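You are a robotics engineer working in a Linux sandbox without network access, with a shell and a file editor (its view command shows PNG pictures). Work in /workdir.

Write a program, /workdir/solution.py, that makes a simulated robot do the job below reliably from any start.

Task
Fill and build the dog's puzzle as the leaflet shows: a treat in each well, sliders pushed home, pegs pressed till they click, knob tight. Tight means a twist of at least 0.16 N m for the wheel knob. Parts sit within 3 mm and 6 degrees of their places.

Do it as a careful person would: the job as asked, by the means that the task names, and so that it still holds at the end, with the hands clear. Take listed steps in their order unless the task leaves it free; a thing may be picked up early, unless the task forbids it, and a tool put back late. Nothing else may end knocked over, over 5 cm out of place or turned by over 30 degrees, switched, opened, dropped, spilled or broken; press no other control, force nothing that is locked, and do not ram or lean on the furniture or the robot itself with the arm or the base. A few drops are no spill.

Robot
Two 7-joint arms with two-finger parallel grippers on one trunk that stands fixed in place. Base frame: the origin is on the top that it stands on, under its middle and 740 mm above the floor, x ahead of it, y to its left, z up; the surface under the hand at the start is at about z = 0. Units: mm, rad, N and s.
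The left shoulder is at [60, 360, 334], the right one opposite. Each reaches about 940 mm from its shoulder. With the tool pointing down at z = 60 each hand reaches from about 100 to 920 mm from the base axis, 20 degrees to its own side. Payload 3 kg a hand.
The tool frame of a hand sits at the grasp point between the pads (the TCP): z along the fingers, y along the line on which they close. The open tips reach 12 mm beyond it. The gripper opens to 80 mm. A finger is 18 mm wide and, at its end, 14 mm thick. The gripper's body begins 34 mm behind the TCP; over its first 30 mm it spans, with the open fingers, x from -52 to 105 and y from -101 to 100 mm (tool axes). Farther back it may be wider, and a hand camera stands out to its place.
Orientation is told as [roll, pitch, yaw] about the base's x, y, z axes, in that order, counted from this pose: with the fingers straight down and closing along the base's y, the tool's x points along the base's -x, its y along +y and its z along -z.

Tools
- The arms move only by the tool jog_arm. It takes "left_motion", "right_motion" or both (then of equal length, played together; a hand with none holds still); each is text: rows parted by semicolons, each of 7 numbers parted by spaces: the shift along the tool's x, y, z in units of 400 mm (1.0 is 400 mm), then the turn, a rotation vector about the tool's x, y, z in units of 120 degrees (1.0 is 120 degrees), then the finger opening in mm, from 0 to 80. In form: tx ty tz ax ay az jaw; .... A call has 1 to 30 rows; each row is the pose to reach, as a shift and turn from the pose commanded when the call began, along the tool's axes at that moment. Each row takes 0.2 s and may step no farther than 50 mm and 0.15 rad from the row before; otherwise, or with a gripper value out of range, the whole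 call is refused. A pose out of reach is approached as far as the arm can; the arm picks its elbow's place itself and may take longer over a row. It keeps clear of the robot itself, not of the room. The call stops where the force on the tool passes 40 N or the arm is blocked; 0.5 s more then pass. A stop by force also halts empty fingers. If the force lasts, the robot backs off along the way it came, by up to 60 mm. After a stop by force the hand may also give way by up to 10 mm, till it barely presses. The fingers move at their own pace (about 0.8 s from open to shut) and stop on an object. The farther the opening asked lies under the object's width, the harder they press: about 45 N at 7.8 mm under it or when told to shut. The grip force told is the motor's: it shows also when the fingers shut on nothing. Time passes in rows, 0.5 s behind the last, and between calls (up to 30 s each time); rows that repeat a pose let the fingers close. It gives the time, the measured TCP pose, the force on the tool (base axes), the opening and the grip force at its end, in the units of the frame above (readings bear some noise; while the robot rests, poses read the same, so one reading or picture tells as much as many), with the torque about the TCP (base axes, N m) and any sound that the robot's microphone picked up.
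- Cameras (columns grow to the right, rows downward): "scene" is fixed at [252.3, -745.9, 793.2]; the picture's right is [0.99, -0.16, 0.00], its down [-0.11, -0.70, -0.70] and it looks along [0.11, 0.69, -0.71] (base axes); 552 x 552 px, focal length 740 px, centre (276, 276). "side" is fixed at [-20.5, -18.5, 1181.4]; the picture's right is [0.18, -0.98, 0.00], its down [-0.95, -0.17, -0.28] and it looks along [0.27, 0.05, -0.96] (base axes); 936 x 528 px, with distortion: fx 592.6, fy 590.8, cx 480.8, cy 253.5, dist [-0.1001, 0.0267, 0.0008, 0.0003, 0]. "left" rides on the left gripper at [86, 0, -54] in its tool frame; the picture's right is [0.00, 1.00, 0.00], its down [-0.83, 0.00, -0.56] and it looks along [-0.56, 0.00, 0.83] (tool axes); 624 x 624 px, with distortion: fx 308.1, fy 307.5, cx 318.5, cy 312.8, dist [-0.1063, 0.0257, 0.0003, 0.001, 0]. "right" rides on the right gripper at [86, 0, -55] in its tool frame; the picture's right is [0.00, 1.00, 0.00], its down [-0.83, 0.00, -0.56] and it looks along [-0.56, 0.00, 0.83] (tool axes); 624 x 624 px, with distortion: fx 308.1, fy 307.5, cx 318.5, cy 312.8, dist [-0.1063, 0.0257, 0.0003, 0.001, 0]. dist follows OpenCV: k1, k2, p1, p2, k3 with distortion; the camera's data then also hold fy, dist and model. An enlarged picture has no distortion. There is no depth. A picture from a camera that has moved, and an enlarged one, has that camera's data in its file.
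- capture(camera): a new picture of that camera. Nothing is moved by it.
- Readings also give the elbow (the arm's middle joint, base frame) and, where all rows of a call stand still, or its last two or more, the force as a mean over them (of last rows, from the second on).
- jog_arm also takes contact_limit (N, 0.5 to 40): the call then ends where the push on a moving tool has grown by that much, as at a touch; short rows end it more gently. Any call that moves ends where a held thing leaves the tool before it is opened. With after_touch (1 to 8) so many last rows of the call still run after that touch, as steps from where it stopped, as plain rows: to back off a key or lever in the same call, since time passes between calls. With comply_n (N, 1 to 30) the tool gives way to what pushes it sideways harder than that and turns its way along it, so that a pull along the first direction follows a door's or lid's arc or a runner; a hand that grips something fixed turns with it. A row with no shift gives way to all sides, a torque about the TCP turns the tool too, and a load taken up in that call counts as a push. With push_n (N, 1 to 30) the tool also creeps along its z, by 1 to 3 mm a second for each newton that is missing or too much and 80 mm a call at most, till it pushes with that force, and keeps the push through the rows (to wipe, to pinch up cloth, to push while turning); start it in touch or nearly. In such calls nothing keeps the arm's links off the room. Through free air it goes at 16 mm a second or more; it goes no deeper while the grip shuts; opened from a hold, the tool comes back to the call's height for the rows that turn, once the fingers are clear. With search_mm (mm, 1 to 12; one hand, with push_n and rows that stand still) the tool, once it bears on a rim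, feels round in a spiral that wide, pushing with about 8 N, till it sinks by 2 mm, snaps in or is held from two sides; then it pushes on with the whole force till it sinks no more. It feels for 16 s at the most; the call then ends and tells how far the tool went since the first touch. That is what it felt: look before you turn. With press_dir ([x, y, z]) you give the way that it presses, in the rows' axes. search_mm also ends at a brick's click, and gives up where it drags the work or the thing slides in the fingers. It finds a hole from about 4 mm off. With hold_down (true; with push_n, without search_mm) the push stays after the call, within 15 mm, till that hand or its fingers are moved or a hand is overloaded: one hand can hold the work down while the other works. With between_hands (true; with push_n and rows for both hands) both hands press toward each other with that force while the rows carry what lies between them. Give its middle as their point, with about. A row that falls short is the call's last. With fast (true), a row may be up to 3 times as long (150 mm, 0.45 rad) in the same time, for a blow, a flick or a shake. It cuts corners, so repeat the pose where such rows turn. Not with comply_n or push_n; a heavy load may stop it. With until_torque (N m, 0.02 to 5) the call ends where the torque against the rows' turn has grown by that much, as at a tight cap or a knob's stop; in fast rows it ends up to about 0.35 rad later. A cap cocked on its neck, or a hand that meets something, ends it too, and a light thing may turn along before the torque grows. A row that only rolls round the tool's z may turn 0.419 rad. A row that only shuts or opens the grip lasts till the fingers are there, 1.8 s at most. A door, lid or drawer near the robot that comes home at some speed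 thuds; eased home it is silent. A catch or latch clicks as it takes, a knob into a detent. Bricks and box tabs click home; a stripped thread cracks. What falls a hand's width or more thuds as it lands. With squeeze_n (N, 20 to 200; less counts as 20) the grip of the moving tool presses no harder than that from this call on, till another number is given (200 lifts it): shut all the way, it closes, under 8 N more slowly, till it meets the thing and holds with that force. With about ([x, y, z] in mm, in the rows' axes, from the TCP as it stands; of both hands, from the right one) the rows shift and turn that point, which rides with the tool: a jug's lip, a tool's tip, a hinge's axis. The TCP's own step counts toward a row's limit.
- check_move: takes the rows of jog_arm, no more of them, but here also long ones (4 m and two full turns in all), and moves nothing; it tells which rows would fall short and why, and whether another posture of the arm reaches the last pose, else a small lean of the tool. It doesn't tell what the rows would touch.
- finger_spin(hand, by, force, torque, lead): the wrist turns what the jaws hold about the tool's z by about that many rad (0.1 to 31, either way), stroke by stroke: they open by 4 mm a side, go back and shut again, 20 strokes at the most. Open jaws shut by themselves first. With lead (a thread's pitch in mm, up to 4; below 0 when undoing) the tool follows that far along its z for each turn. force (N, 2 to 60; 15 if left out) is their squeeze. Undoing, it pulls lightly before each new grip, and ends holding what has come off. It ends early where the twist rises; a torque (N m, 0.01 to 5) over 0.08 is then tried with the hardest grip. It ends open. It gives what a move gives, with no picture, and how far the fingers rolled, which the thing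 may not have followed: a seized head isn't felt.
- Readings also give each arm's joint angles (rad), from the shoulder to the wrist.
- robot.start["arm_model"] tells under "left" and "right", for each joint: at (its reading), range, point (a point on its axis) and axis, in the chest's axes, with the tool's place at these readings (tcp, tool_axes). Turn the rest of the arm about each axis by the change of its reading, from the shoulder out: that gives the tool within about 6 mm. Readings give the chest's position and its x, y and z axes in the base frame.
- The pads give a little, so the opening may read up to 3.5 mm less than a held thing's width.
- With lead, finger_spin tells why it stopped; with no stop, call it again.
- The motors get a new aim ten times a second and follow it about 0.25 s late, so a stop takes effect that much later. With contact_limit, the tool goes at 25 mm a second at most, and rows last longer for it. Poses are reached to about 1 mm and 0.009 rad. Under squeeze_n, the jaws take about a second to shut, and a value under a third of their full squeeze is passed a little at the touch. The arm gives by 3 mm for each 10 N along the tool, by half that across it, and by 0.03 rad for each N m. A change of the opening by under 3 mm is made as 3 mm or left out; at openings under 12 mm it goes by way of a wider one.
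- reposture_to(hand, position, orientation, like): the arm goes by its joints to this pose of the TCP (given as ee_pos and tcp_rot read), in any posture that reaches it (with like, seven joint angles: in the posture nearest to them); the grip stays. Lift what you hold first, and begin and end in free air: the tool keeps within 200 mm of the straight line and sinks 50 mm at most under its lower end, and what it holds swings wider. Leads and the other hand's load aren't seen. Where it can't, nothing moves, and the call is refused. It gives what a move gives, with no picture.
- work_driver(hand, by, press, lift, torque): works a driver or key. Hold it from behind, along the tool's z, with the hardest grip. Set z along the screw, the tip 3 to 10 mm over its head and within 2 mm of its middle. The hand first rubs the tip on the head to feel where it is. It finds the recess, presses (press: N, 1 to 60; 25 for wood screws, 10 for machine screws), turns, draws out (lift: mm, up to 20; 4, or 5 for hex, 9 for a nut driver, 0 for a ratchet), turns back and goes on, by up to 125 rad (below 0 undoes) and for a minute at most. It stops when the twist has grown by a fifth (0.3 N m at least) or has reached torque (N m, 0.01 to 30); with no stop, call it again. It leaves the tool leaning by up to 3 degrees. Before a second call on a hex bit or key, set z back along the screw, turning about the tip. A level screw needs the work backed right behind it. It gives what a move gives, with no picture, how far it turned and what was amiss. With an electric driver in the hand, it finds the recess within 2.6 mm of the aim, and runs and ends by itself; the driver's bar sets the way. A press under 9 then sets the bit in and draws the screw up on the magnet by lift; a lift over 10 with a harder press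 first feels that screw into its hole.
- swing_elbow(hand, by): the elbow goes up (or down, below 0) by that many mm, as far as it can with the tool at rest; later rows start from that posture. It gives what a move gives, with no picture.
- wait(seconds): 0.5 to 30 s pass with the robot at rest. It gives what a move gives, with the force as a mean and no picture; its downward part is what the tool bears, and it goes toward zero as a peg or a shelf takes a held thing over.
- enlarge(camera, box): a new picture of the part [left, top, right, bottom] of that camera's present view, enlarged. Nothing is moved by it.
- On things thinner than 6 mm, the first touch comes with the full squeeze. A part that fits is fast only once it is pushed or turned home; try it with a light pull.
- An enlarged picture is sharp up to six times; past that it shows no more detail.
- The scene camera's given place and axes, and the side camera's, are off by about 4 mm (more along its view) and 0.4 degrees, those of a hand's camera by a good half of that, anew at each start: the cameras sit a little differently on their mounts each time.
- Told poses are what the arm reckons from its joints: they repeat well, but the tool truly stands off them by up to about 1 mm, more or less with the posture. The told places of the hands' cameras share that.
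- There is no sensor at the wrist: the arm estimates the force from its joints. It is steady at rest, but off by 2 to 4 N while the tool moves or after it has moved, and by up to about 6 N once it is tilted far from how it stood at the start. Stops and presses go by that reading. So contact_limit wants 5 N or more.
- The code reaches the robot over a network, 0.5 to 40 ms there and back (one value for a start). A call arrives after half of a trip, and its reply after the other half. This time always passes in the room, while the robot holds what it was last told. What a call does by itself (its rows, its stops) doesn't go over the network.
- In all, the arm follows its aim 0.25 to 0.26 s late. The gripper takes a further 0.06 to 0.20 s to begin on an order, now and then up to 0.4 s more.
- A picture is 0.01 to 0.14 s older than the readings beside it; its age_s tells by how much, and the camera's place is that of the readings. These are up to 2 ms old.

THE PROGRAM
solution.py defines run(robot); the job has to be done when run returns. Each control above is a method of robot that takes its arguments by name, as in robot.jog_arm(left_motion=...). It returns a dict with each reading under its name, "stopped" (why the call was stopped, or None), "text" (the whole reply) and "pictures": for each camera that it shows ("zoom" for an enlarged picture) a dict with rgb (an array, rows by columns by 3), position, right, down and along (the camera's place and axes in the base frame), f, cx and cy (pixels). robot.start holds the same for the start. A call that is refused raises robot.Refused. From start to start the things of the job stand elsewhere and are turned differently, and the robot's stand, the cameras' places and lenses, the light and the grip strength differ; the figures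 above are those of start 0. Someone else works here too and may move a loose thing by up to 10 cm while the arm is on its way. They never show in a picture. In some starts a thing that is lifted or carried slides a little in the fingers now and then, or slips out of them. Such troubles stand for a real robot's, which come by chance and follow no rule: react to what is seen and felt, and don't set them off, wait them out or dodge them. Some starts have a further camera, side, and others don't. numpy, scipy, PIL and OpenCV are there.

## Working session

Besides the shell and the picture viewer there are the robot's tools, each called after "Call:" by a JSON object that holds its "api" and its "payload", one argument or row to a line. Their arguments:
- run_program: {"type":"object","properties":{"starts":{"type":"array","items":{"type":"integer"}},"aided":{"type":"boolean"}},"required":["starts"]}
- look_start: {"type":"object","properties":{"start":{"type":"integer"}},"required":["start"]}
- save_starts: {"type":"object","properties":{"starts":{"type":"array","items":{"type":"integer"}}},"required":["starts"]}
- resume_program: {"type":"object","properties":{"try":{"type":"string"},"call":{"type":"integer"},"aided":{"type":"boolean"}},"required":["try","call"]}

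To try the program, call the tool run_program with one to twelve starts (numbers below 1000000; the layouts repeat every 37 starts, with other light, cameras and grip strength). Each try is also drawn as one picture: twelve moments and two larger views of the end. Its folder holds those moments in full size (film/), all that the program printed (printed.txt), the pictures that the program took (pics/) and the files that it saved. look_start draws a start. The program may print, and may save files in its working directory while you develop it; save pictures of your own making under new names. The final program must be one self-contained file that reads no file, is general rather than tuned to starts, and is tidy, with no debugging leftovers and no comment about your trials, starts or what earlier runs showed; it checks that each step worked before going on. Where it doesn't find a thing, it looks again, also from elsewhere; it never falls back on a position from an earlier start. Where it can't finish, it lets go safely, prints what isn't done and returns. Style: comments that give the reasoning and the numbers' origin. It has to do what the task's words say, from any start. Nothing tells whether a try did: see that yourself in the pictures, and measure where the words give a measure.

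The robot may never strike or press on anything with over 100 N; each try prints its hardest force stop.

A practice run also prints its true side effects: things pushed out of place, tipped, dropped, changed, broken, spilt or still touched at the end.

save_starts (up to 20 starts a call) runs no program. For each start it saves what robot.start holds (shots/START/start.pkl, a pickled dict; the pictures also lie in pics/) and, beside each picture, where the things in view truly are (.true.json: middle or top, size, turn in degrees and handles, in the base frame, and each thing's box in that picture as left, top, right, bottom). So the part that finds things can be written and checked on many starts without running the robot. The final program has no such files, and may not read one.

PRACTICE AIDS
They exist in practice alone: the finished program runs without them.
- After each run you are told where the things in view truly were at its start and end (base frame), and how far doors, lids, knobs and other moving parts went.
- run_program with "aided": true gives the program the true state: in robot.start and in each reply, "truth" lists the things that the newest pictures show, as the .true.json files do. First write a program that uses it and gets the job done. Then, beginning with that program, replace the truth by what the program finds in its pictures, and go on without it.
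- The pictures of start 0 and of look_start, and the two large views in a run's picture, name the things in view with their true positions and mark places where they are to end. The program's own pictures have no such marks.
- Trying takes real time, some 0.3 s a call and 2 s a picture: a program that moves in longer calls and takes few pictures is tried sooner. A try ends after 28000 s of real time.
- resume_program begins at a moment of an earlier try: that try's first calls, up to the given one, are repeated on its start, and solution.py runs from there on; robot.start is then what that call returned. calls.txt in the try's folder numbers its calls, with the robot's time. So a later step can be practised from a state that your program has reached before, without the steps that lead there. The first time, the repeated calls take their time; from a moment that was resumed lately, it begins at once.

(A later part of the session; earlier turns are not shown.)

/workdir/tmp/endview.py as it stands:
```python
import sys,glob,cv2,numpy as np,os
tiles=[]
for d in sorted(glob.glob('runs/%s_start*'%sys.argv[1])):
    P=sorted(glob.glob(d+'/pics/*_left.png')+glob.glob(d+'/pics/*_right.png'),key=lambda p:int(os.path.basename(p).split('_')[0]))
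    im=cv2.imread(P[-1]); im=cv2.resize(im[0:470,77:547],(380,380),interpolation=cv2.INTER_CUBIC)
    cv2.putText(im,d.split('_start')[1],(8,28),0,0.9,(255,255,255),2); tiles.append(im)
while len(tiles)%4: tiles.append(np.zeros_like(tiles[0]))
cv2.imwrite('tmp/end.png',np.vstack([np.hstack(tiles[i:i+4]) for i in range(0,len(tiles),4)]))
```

Call:
{"api": "run_program", "payload": {
  "starts": [1022,1023,1024,1025,1026,1027,1028,1029]
}}

```text
start 1022: the program ran to its end; ended at 730 s after 610 calls; force stops 1, the hardest at 40 N; side effects: none; picture: runs/052_start1022/film.png
truly, at the start (base frame, mm): puzzle board middle [338.0, -80.0, 37.0], turned -90.0 degrees; round dog treat middle [97.0, 253.0, 8.0], turned -160.0 degrees; round dog treat middle [48.0, 228.0, 8.0], turned -2.0 degrees; round dog treat middle [480.0, 32.0, 8.0], turned 154.0 degrees; round dog treat middle [180.0, -1.0, 8.0], turned 58.0 degrees; round dog treat middle [246.0, 420.0, 8.0], turned -5.0 degrees; round dog treat middle [241.0, 314.0, 16.0], turned -14.0 degrees; round dog treat middle [327.0, 273.0, 16.0], turned -139.0 degrees; round dog treat middle [400.0, 213.0, 8.0], turned -144.0 degrees; window wheel middle [485.0, 344.0, 11.0], turned 139.0 degrees; wheel collar middle [181.0, 130.0, 5.0], turned 154.0 degrees; puzzle slider middle [496.0, -129.0, 14.0], turned 2.0 degrees; puzzle slider middle [216.0, -301.0, 14.0], turned 111.0 degrees; red cone middle [491.0, -335.0, 21.0], turned -62.0 degrees; yellow cone middle [146.0, -519.0, 21.0], turned 76.0 degrees; blue cone middle [270.0, -391.0, 21.0], turned -79.0 degrees
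truly, at the end (base frame, mm): puzzle board middle [338.0, -79.0, 37.0], turned -90.0 degrees; round dog treat middle [274.0, -79.0, 16.0], turned 139.0 degrees; round dog treat middle [275.0, -132.0, 16.0], turned -105.0 degrees; round dog treat middle [409.0, -80.0, 16.0], turned 155.0 degrees; round dog treat middle [362.0, -52.0, 16.0], turned 72.0 degrees; round dog treat middle [273.0, -25.0, 16.0], turned -79.0 degrees; round dog treat middle [401.0, -197.0, 16.0], turned -58.0 degrees; round dog treat middle [399.0, 40.0, 16.0], turned 174.0 degrees; round dog treat middle [363.0, -104.0, 16.0], turned 52.0 degrees; window wheel middle [378.0, -78.0, 42.0], turned -90.0 degrees; wheel collar middle [378.0, -79.0, 58.0], turned 93.0 degrees; puzzle slider middle [399.0, 39.0, 45.0], turned -90.0 degrees; puzzle slider middle [401.0, -197.0, 45.0], turned 90.0 degrees; red cone middle [274.0, -26.0, 45.0], turned -2.0 degrees; yellow cone middle [274.0, -80.0, 45.0], turned -89.0 degrees; blue cone middle [274.0, -133.0, 45.0], turned -121.0 degrees
second slider: the left hand was stopped on its way: out of reach
The puzzle is filled and built.

start 1023: the program ran to its end; ended at 728 s after 558 calls; force stops 1, the hardest at 40 N; side effects: none; picture: runs/052_start1023/film.png
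truly, at the start (base frame, mm): puzzle board middle [248.0, -25.0, 37.0], turned -3.0 degrees; round dog treat middle [230.0, 147.0, 8.0], turned 30.0 degrees; round dog treat middle [367.0, 384.0, 11.0], turned 20.0 degrees; round dog treat middle [540.0, 254.0, 8.0], turned 89.0 degrees; round dog treat middle [236.0, 282.0, 16.0], turned -108.0 degrees; round dog treat middle [567.0, 112.0, 8.0], turned 177.0 degrees; round dog treat middle [311.0, 439.0, 11.0], turned -27.0 degrees; round dog treat middle [579.0, 242.0, 8.0], turned -93.0 degrees; round dog treat middle [437.0, -53.0, 8.0], turned 97.0 degrees; window wheel middle [441.0, 254.0, 11.0], turned -98.0 degrees; wheel collar middle [449.0, 423.0, 5.0], turned -115.0 degrees; puzzle slider middle [280.0, -321.0, 14.0], turned -137.0 degrees; puzzle slider middle [434.0, -444.0, 14.0], turned 178.0 degrees; red cone middle [386.0, -286.0, 21.0], turned 73.0 degrees; yellow cone middle [334.0, -494.0, 21.0], turned 29.0 degrees; blue cone middle [391.0, -193.0, 21.0], turned 19.0 degrees
truly, at the end (base frame, mm): puzzle board middle [247.0, -25.0, 37.0], turned -3.0 degrees; round dog treat middle [250.0, 46.0, 16.0], turned 15.0 degrees; round dog treat middle [189.0, -85.0, 16.0], turned 32.0 degrees; round dog treat middle [132.0, 44.0, 16.0], turned 107.0 degrees; round dog treat middle [297.0, -92.0, 16.0], turned -154.0 degrees; round dog treat middle [221.0, 2.0, 16.0], turned -168.0 degrees; round dog treat middle [244.0, -89.0, 16.0], turned -145.0 degrees; round dog treat middle [368.0, 31.0, 16.0], turned -123.0 degrees; round dog treat middle [275.0, -2.0, 16.0], turned 97.0 degrees; window wheel middle [249.0, 15.0, 42.0], turned -2.0 degrees; puzzle slider middle [368.0, 32.0, 45.0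], turned 177.0 degrees; puzzle slider middle [132.0, 44.0, 45.0], turned 177.0 degrees; red cone middle [190.0, -86.0, 45.0], turned 58.0 degrees; yellow cone middle [244.0, -89.0, 45.0], turned 89.0 degrees; blue cone middle [298.0, -92.0, 45.0], turned 20.0 degrees; wheel knob middle [249.0, 15.0, 72.0], turned -108.0 degrees
wheel: the fingers stopped at 0 mm, not on the wheel
The puzzle is filled and built.

start 1024: the program ran to its end; ended at 749 s after 623 calls; force stops 1, the hardest at 40 N; side effects: none; picture: runs/052_start1024/film.png
truly, at the start (base frame, mm): puzzle board middle [241.0, -53.0, 37.0], turned 0.0 degrees; round dog treat middle [405.0, 346.0, 11.0], turned -108.0 degrees; round dog treat middle [436.0, 116.0, 8.0], turned -31.0 degrees; round dog treat middle [229.0, 91.0, 8.0], turned -15.0 degrees; round dog treat middle [177.0, 100.0, 8.0], turned 40.0 degrees; round dog treat middle [338.0, 270.0, 16.0], turned -173.0 degrees; round dog treat middle [602.0, 211.0, 8.0], turned -65.0 degrees; round dog treat middle [620.0, 267.0, 8.0], turned -155.0 degrees; round dog treat middle [512.0, 446.0, 8.0], turned -172.0 degrees; window wheel middle [468.0, 215.0, 11.0], turned -90.0 degrees; wheel collar middle [489.0, 127.0, 5.0], turned 19.0 degrees; puzzle slider middle [499.0, -28.0, 14.0], turned -77.0 degrees; puzzle slider middle [524.0, -414.0, 14.0], turned 90.0 degrees; red cone middle [265.0, -392.0, 21.0], turned -19.0 degrees; yellow cone middle [500.0, -112.0, 21.0], turned 144.0 degrees; blue cone middle [179.0, -237.0, 21.0], turned -91.0 degrees
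truly, at the end (base frame, mm): puzzle board middle [239.0, -42.0, 37.0], turned -2.0 degrees; round dog treat middle [183.0, -104.0, 16.0], turned 121.0 degrees; round dog treat middle [266.0, -19.0, 16.0], turned -48.0 degrees; round dog treat middle [237.0, -106.0, 16.0], turned -32.0 degrees; round dog treat middle [359.0, 15.0, 16.0], turned -9.0 degrees; round dog treat middle [291.0, -108.0, 16.0], turned 159.0 degrees; round dog treat middle [123.0, 24.0, 16.0], turned 174.0 degrees; round dog treat middle [212.0, -16.0, 16.0], turned 138.0 degrees; round dog treat middle [240.0, 30.0, 16.0], turned 123.0 degrees; window wheel middle [241.0, -3.0, 42.0], turned -1.0 degrees; wheel collar middle [241.0, -2.0, 58.0], turned 32.0 degrees; puzzle slider middle [123.0, 22.0, 45.0], turned 178.0 degrees; puzzle slider middle [359.0, 15.0, 45.0], turned 178.0 degrees; red cone middle [183.0, -105.0, 45.0], turned -81.0 degrees; yellow cone middle [237.0, -106.0, 45.0], turned 129.0 degrees; blue cone middle [291.0, -108.0, 45.0], turned -91.0 degrees
first slider: the slider slipped out of the fingers
red cone: the red cone stays 2.3 mm above its seat
The puzzle is filled and built.

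start 1025: the program ran to its end; ended at 642 s after 523 calls; force stops 0; side effects: none; picture: runs/052_start1025/film.png
truly, at the start (base frame, mm): puzzle board middle [409.0, -25.0, 37.0], turned -90.0 degrees; round dog treat middle [355.0, 261.0, 16.0], turned 20.0 degrees; round dog treat middle [643.0, 180.0, 8.0], turned -135.0 degrees; round dog treat middle [148.0, 135.0, 8.0], turned 151.0 degrees; round dog treat middle [220.0, 265.0, 8.0], turned -142.0 degrees; round dog treat middle [293.0, 252.0, 16.0], turned 39.0 degrees; round dog treat middle [470.0, 378.0, 8.0], turned -164.0 degrees; round dog treat middle [602.0, 315.0, 8.0], turned 20.0 degrees; round dog treat middle [208.0, 174.0, 8.0], turned 108.0 degrees; window wheel middle [455.0, 217.0, 11.0], turned -84.0 degrees; wheel collar middle [228.0, 380.0, 5.0], turned -153.0 degrees; puzzle slider middle [419.0, -278.0, 14.0], turned 64.0 degrees; puzzle slider middle [274.0, -323.0, 14.0], turned 171.0 degrees; red cone middle [549.0, -269.0, 21.0], turned 155.0 degrees; yellow cone middle [198.0, -135.0, 21.0], turned -75.0 degrees; blue cone middle [286.0, -407.0, 21.0], turned -139.0 degrees
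truly, at the end (base frame, mm): puzzle board middle [407.0, -24.0, 37.0], turned -90.0 degrees; round dog treat middle [468.0, 94.0, 16.0], turned 7.0 degrees; round dog treat middle [431.0, -50.0, 16.0], turned -164.0 degrees; round dog treat middle [342.0, 31.0, 16.0], turned -165.0 degrees; round dog treat middle [343.0, -78.0, 16.0], turned -99.0 degrees; round dog treat middle [343.0, -23.0, 16.0], turned 40.0 degrees; round dog treat middle [431.0, 4.0, 16.0], turned 136.0 degrees; round dog treat middle [478.0, -24.0, 16.0], turned 22.0 degrees; round dog treat middle [469.0, -142.0, 16.0], turned 64.0 degrees; window wheel middle [447.0, -24.0, 42.0], turned -90.0 degrees; wheel collar middle [447.0, -24.0, 58.0], turned 174.0 degrees; puzzle slider middle [469.0, 95.0, 45.0], turned 91.0 degrees; puzzle slider middle [470.0, -141.0, 45.0], turned 90.0 degrees; red cone middle [343.0, 30.0, 45.0], turned -175.0 degrees; yellow cone middle [343.0, -24.0, 45.0], turned -46.0 degrees; blue cone middle [343.0, -78.0, 45.0], turned 116.0 degrees
The puzzle is filled and built.

start 1026: the program ran to its end; ended at 861 s after 689 calls; force stops 0; side effects: none; picture: runs/052_start1026/film.png
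truly, at the start (base frame, mm): puzzle board middle [376.0, 66.0, 37.0], turned -89.0 degrees; round dog treat middle [413.0, 472.0, 8.0], turned 132.0 degrees; round dog treat middle [535.0, 508.0, 8.0], turned -80.0 degrees; round dog treat middle [241.0, 530.0, 8.0], turned 100.0 degrees; round dog treat middle [224.0, 251.0, 8.0], turned 59.0 degrees; round dog treat middle [145.0, 481.0, 8.0], turned 94.0 degrees; round dog treat middle [632.0, 401.0, 8.0], turned 109.0 degrees; round dog treat middle [223.0, 472.0, 8.0], turned 124.0 degrees; round dog treat middle [279.0, 402.0, 16.0], turned 144.0 degrees; window wheel middle [498.0, 342.0, 11.0], turned 87.0 degrees; wheel collar middle [482.0, 440.0, 5.0], turned 108.0 degrees; puzzle slider middle [217.0, -213.0, 14.0], turned -71.0 degrees; puzzle slider middle [190.0, -67.0, 14.0], turned 141.0 degrees; red cone middle [234.0, -367.0, 21.0], turned 22.0 degrees; yellow cone middle [302.0, -154.0, 21.0], turned -99.0 degrees; blue cone middle [492.0, -357.0, 21.0], turned 122.0 degrees
truly, at the end (base frame, mm): puzzle board middle [373.0, 68.0, 37.0], turned -89.0 degrees; round dog treat middle [309.0, 68.0, 16.0], turned 59.0 degrees; round dog treat middle [443.0, 70.0, 16.0], turned -108.0 degrees; round dog treat middle [398.0, 43.0, 16.0], turned -64.0 degrees; round dog treat middle [308.0, 121.0, 16.0], turned 44.0 degrees; round dog treat middle [312.0, 14.0, 16.0], turned 109.0 degrees; round dog treat middle [397.0, 96.0, 16.0], turned 124.0 degrees; round dog treat middle [435.0, -47.0, 16.0], turned 18.0 degrees; round dog treat middle [432.0, 187.0, 16.0], turned 112.0 degrees; window wheel middle [413.0, 70.0, 42.0], turned -89.0 degrees; wheel collar middle [413.0, 68.0, 58.0],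 turned 65.0 degrees; puzzle slider middle [438.0, -49.0, 45.0], turned -89.0 degrees; puzzle slider middle [434.0, 187.0, 45.0], turned 91.0 degrees; red cone middle [308.0, 121.0, 45.0], turned -113.0 degrees; yellow cone middle [309.0, 67.0, 45.0], turned -69.0 degrees; blue cone middle [310.0, 13.0, 45.0], turned 177.0 degrees
treat 7: the treat slipped out of the fingers
treat 8: the treat slipped out of the fingers
collar: the collar is no longer where it was seen
second peg: the peg can't be turned the right way
blue cone: the blue cone stays 3.6 mm above its seat
The puzzle is filled and built.

start 1027: the program ran to its end; ended at 674 s after 539 calls; force stops 1, the hardest at 40 N; side effects: none; picture: runs/052_start1027/film.png
truly, at the start (base frame, mm): puzzle board middle [400.0, -139.0, 37.0], turned -90.0 degrees; round dog treat middle [434.0, 289.0, 8.0], turned 6.0 degrees; round dog treat middle [515.0, 314.0, 8.0], turned 9.0 degrees; round dog treat middle [295.0, 134.0, 16.0], turned -120.0 degrees; round dog treat middle [275.0, 67.0, 11.0], turned 180.0 degrees; round dog treat middle [529.0, 175.0, 8.0], turned -87.0 degrees; round dog treat middle [437.0, 242.0, 8.0], turned -129.0 degrees; round dog treat middle [550.0, -99.0, 8.0], turned 161.0 degrees; round dog treat middle [547.0, -145.0, 8.0], turned -138.0 degrees; window wheel middle [485.0, 91.0, 11.0], turned -92.0 degrees; wheel collar middle [122.0, 211.0, 5.0], turned -36.0 degrees; puzzle slider middle [214.0, -119.0, 14.0], turned -63.0 degrees; puzzle slider middle [241.0, -198.0, 14.0], turned 3.0 degrees; red cone middle [589.0, -478.0, 21.0], turned 34.0 degrees; yellow cone middle [650.0, -315.0, 21.0], turned 74.0 degrees; blue cone middle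 [221.0, -450.0, 21.0], turned 24.0 degrees
truly, at the end (base frame, mm): puzzle board middle [398.0, -140.0, 37.0], turned -90.0 degrees; round dog treat middle [460.0, -22.0, 16.0], turned -39.0 degrees; round dog treat middle [469.0, -140.0, 16.0], turned 7.0 degrees; round dog treat middle [462.0, -257.0, 16.0], turned 180.0 degrees; round dog treat middle [335.0, -194.0, 16.0], turned 71.0 degrees; round dog treat middle [423.0, -114.0, 16.0], turned -132.0 degrees; round dog treat middle [424.0, -166.0, 16.0], turned -159.0 degrees; round dog treat middle [334.0, -140.0, 16.0], turned 147.0 degrees; round dog treat middle [335.0, -86.0, 16.0], turned -48.0 degrees; window wheel middle [438.0, -140.0, 42.0], turned -90.0 degrees; wheel collar middle [439.0, -140.0, 58.0], turned 10.0 degrees; puzzle slider middle [462.0, -258.0, 45.0], turned -90.0 degrees; puzzle slider middle [460.0, -21.0, 45.0], turned 90.0 degrees; red cone middle [334.0, -87.0, 45.0], turned 94.0 degrees; yellow cone middle [334.0, -140.0, 45.0], turned -122.0 degrees; blue cone middle [334.0, -194.0, 45.0], turned 84.0 degrees
The puzzle is filled and built.

start 1028: the program ran to its end; ended at 689 s after 591 calls; force stops 0; side effects: none; picture: runs/052_start1028/film.png
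truly, at the start (base frame, mm): puzzle board middle [403.0, -75.0, 37.0], turned -84.0 degrees; round dog treat middle [252.0, 374.0, 11.0], turned -121.0 degrees; round dog treat middle [423.0, 300.0, 8.0], turned -114.0 degrees; round dog treat middle [411.0, 244.0, 8.0], turned 147.0 degrees; round dog treat middle [261.0, 169.0, 16.0], turned -178.0 degrees; round dog treat middle [240.0, 79.0, 8.0], turned 176.0 degrees; round dog treat middle [289.0, 239.0, 16.0], turned -160.0 degrees; round dog treat middle [347.0, 209.0, 8.0], turned 147.0 degrees; round dog treat middle [560.0, 25.0, 8.0], turned -149.0 degrees; window wheel middle [569.0, 259.0, 11.0], turned 139.0 degrees; wheel collar middle [433.0, 151.0, 5.0], turned 88.0 degrees; puzzle slider middle [581.0, -337.0, 14.0], turned -30.0 degrees; puzzle slider middle [365.0, -338.0, 14.0], turned -139.0 degrees; red cone middle [341.0, -514.0, 21.0], turned -26.0 degrees; yellow cone middle [139.0, -162.0, 21.0], turned 105.0 degrees; blue cone middle [444.0, -332.0, 21.0], turned 134.0 degrees
truly, at the end (base frame, mm): puzzle board middle [403.0, -74.0, 37.0], turned -84.0 degrees; round dog treat middle [346.0, -135.0, 16.0], turned 97.0 degrees; round dog treat middle [431.0, -97.0, 16.0], turned 83.0 degrees; round dog treat middle [425.0, -44.0, 16.0], turned 117.0 degrees; round dog treat middle [334.0, -28.0, 16.0], turned -148.0 degrees; round dog treat middle [478.0, -184.0, 16.0], turned 116.0 degrees; round dog treat middle [339.0, -81.0, 16.0], turned 154.0 degrees; round dog treat middle [450.0, 51.0, 16.0], turned 116.0 degrees; round dog treat middle [474.0, -66.0, 16.0], turned -150.0 degrees; window wheel middle [443.0, -70.0, 42.0], turned -83.0 degrees; wheel collar middle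 [442.0, -69.0, 58.0], turned 58.0 degrees; puzzle slider middle [452.0, 50.0, 45.0], turned -83.0 degrees; puzzle slider middle [478.0, -184.0, 45.0], turned -84.0 degrees; red cone middle [334.0, -27.0, 45.0], turned 49.0 degrees; yellow cone middle [339.0, -81.0, 45.0], turned 134.0 degrees; blue cone middle [345.0, -135.0, 45.0], turned 88.0 degrees
wheel: the wheel is no longer where it was seen
The puzzle is filled and built.

start 1029: the program ran to its end; ended at 705 s after 560 calls; force stops 0; side effects: none; picture: runs/052_start1029/film.png
truly, at the start (base frame, mm): puzzle board middle [320.0, -175.0, 37.0], turned -164.0 degrees; round dog treat middle [273.0, 361.0, 8.0], turned -108.0 degrees; round dog treat middle [180.0, 41.0, 8.0], turned 68.0 degrees; round dog treat middle [392.0, 215.0, 10.0], turned 111.0 degrees; round dog treat middle [483.0, 359.0, 8.0], turned 39.0 degrees; round dog treat middle [354.0, 356.0, 8.0], turned -56.0 degrees; round dog treat middle [415.0, 23.0, 8.0], turned -162.0 degrees; round dog treat middle [300.0, 25.0, 8.0], turned 143.0 degrees; round dog treat middle [116.0, 203.0, 8.0], turned 89.0 degrees; window wheel middle [522.0, 150.0, 11.0], turned -147.0 degrees; wheel collar middle [97.0, 85.0, 5.0], turned 122.0 degrees; puzzle slider middle [410.0, -429.0, 14.0], turned -92.0 degrees; puzzle slider middle [358.0, -511.0, 14.0], turned 101.0 degrees; red cone middle [380.0, -364.0, 21.0], turned -20.0 degrees; yellow cone middle [246.0, -365.0, 21.0], turned -33.0 degrees; blue cone middle [541.0, -349.0, 21.0], turned 25.0 degrees
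truly, at the end (base frame, mm): puzzle board middle [318.0, -175.0, 37.0], turned -165.0 degrees; round dog treat middle [301.0, -113.0, 16.0], turned -64.0 degrees; round dog treat middle [221.0, -266.0, 16.0], turned -38.0 degrees; round dog treat middle [298.0, -206.0, 16.0], turned -37.0 degrees; round dog treat middle [354.0, -99.0, 16.0], turned -41.0 degrees; round dog treat middle [338.0, -242.0, 16.0], turned 141.0 degrees; round dog treat middle [250.0, -127.0, 16.0], turned 166.0 degrees; window wheel middle [330.0, -213.0, 42.0], turned -164.0 degrees; wheel collar middle [330.0, -214.0, 58.0], turned 92.0 degrees; puzzle slider middle [449.0, -204.0, 45.0], turned 15.0 degrees; puzzle slider middle [222.0, -266.0, 45.0], turned -165.0 degrees; red cone middle [354.0, -99.0, 45.0], turned -5.0 degrees; yellow cone middle [301.0, -113.0, 45.0], turned -17.0 degrees; blue cone middle [250.0, -127.0, 45.0], turned 71.0 degrees; wheel knob middle [329.0, -213.0, 72.0], turned -42.0 degrees; stop peg middle [203.0, -198.0, 35.0], turned 114.0 degrees
The puzzle is filled and built.
```

```bash
cd /workdir; python3 tmp/tol.py <<'E'
1022|338 -79 -90|t 274 -79,t 275 -132,t 409 -80,t 362 -52,t 273 -25,t 401 -197,t 399 40,t 363 -104,w 378 -78 -90,c 378 -79,s 399 39 -90,s 401 -197 90,r 274 -26,y 274 -80,b 274 -133
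1023|247 -25 -3|t 250 46,t 189 -85,t 132 44,t 297 -92,t 221 2,t 244 -89,t 368 31,t 275 -2,w 249 15 -2,s 368 32 177,s 132 44 177,r 190 -86,y 244 -89,b 298 -92,k 249 15
1024|239 -42 -2|t 183 -104,t 266 -19,t 237 -106,t 359 15,t 291 -108,t 123 24,t 212 -16,t 240 30,w 241 -3 -1,c 241 -2,s 123 22 178,s 359 15 178,r 183 -105,y 237 -106,b 291 -108
1025|407 -24 -90|t 468 94,t 431 -50,t 342 31,t 343 -78,t 343 -23,t 431 4,t 478 -24,t 469 -142,w 447 -24 -90,c 447 -24,s 469 95 91,s 470 -141 90,r 343 30,y 343 -24,b 343 -78
1026|373 68 -89|t 309 68,t 443 70,t 398 43,t 308 121,t 312 14,t 397 96,t 435 -47,t 432 187,w 413 70 -89,c 413 68,s 438 -49 -89,s 434 187 91,r 308 121,y 309 67,b 310 13
1027|398 -140 -90|t 460 -22,t 469 -140,t 462 -257,t 335 -194,t 423 -114,t 424 -166,t 334 -140,t 335 -86,w 438 -140 -90,c 439 -140,s 462 -258 -90,s 460 -21 90,r 334 -87,y 334 -140,b 334 -194
1028|403 -74 -84|t 346 -135,t 431 -97,t 425 -44,t 334 -28,t 478 -184,t 339 -81,t 450 51,t 474 -66,w 443 -70 -83,c 442 -69,s 452 50 -83,s 478 -184 -84,r 334 -27,y 339 -81,b 345 -135
1029|318 -175 -165|t 301 -113,t 221 -266,t 298 -206,t 354 -99,t 338 -242,t 250 -127,w 330 -213 -164,c 330 -214,s 449 -204 15,s 222 -266 -165,r 354 -99,y 301 -113,b 250 -127,k 329 -213,p 203 -198
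E
python3 tmp/endview.py 052; ls runs/052_start1029 runs/052_start1029/film
```

```text
1022 {'t': 1.7, 'w': 0.7, 'c': 0.3, 's': 0.5, 'r': 0.7, 'y': 0.6, 'b': 0.6} turns [np.float64(-0.4), np.float64(-0.4), np.float64(-0.4)]
1023 {'t': 1.5, 'w': 0.1, 's': 1.2, 'r': 0.3, 'y': 0.2, 'b': 0.5, 'k': 0.1} turns [np.float64(0.8), np.float64(-0.1), np.float64(-0.1)]
1024 {'t': 1.7, 'w': 1.2, 'c': 0.7, 's': 1.8, 'r': 0.8, 'y': 0.1, 'b': 0.3} turns [np.float64(0.8), np.float64(-0.1), np.float64(-0.1)]
1025 {'t': 1.5, 'w': 0.2, 'c': 0.2, 's': 1.0, 'r': 0.5, 'y': 0.4, 'b': 0.5} turns [np.float64(-0.3), np.float64(0.7), np.float64(-0.3)]
1026 {'t': 2.8, 'w': 1.3, 'c': 0.7, 's': 1.1, 'r': 0.1, 'y': 0.1, 'b': 0.1} turns [np.float64(0.0), np.float64(0.0), np.float64(0.0)]
1027 {'t': 1.5, 'w': 0.3, 'c': 1.0, 's': 1.2, 'r': 0.7, 'y': 0.5, 'b': 0.7} turns [np.float64(-0.4), np.float64(-0.4), np.float64(-0.4)]
1028 {'t': 1.8, 'w': 0.5, 'c': 0.9, 's': 0.5, 'r': 0.7, 'y': 0.4, 'b': 0.4} turns [np.float64(0.7), np.float64(0.7), np.float64(-0.3)]
1029 {'t': 1.8, 'w': 1.4, 'c': 1.4, 's': 1.2, 'r': 1.1, 'y': 0.3, 'b': 1.4, 'k': 0.6, 'p': 1.2} turns [np.float64(0.5), np.float64(-0.5), np.float64(-0.5)]
runs/052_start1029:
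calls.txt
film
film.png
pics
printed.txt
solution.py

runs/052_start1029/film:
00_0s.png
01_25s.png
02_48s.png
03_82s.png
04_105s.png
05_135s.png
06_168s.png
07_212s.png
08_305s.png
09_483s.png
10_600s.png
11_705s.png
```

View /workdir/tmp/end.png

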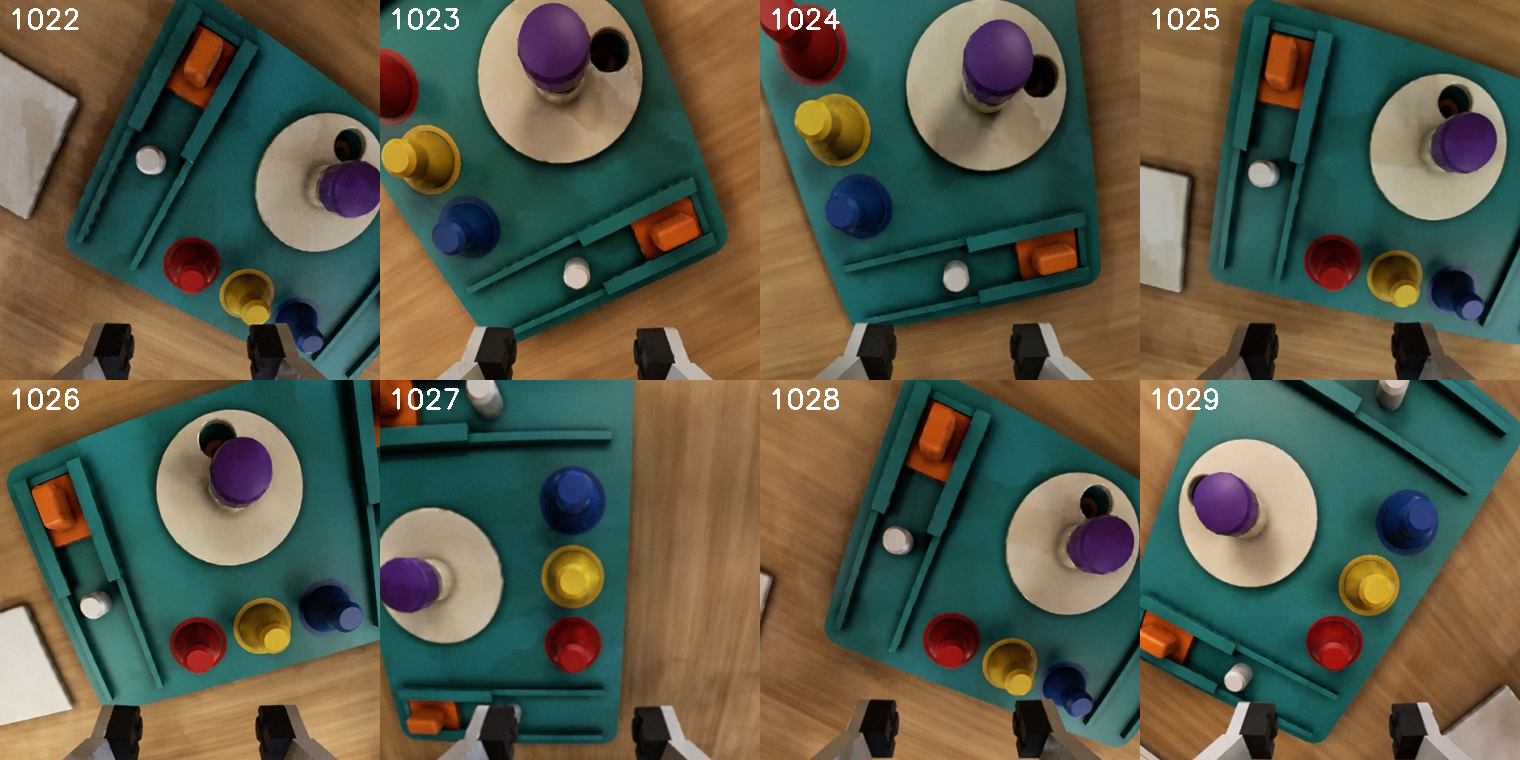

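```bash
cd /workdir; head -c 1500 runs/052_start1024/calls.txt; echo; wc runs/052_start1024/calls.txt; cat runs/052_start1024/printed.txt; ls runs/052_start1024/pics | wc -l; ls src; wc -l src/*
```

```text
1 0.1 s check_move
2 2.4 s jog_arm
3 2.4 s check_move
4 4.3 s jog_arm
5 4.3 s capture
6 4.4 s check_move
7 7.0 s jog_arm
8 7.0 s check_move
9 9.9 s jog_arm
10 9.9 s capture
11 10.0 s check_move
12 12.2 s jog_arm
13 12.2 s capture
14 15.5 s enlarge
15 15.7 s enlarge
16 16.0 s enlarge
17 16.5 s enlarge
18 16.7 s enlarge
19 17.0 s enlarge
20 17.4 s enlarge
21 17.8 s enlarge
22 18.0 s enlarge
23 18.1 s enlarge
24 18.3 s enlarge
25 18.5 s enlarge
26 18.6 s enlarge
27 18.8 s enlarge
28 19.1 s enlarge
29 19.2 s enlarge
30 19.4 s enlarge
31 19.6 s check_move
32 21.9 s jog_arm
33 21.9 s capture
34 22.0 s check_move
35 23.9 s jog_arm
36 23.9 s capture
37 24.0 s check_move
38 25.5 s jog_arm
39 25.5 s check_move
40 28.1 s jog_arm
41 28.1 s capture
42 28.2 s enlarge
43 28.4 s enlarge
44 28.7 s check_move
45 30.5 s jog_arm
46 30.5 s capture
47 32.1 s check_move
48 33.6 s jog_arm
49 33.6 s capture
50 33.7 s enlarge
51 35.1 s jog_arm
52 36.4 s jog_arm
53 37.9 s jog_arm
54 38.8 s jog_arm
55 38.9 s check_move
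56 41.0 s jog_arm
57 41.0 s capture
58 41.0 s enlarge
59 42.2 s jog_arm
60 43.4 s jog_arm
61 44.3 s jog_arm
62 45.2 s jog_arm
63 45.2 s capture
64 46.6 s check_move
65 48.9 s jog_arm
66 48.9 s capture
67 48.9 s enlarge
68 50.4 s jog_arm
69 51.7 s jog_arm
70 53.0 s jog_arm
71 53.9 s jog_arm
72 54.0 s check_move
73 56.2 s jog_arm
74 56.2 s capture
75 56.3 s enlarge
76 57.5 s jog_arm
77 58.8 s jog_arm
78 59.7 s jog_arm
79 60.7 s jog_arm
80 60.7 s capture
81 60.9 s check_move
82 62.2 s jog_ar
  623  2492 12637 runs/052_start1024/calls.txt
first slider: the slider slipped out of the fingers
red cone: the red cone stays 2.3 mm above its seat
The puzzle is filled and built.
396
a_head.py
b_motion.py
c_shapes.py
d_view.py
e_colour.py
f_find.py
g_scene.py
h_plan.py
i_worker.py
j_job.py
    89 src/a_head.py
   295 src/b_motion.py
   143 src/c_shapes.py
   273 src/d_view.py
    69 src/e_colour.py
   231 src/f_find.py
   241 src/g_scene.py
   445 src/h_plan.py
   410 src/i_worker.py
   429 src/j_job.py
  2625 total
```

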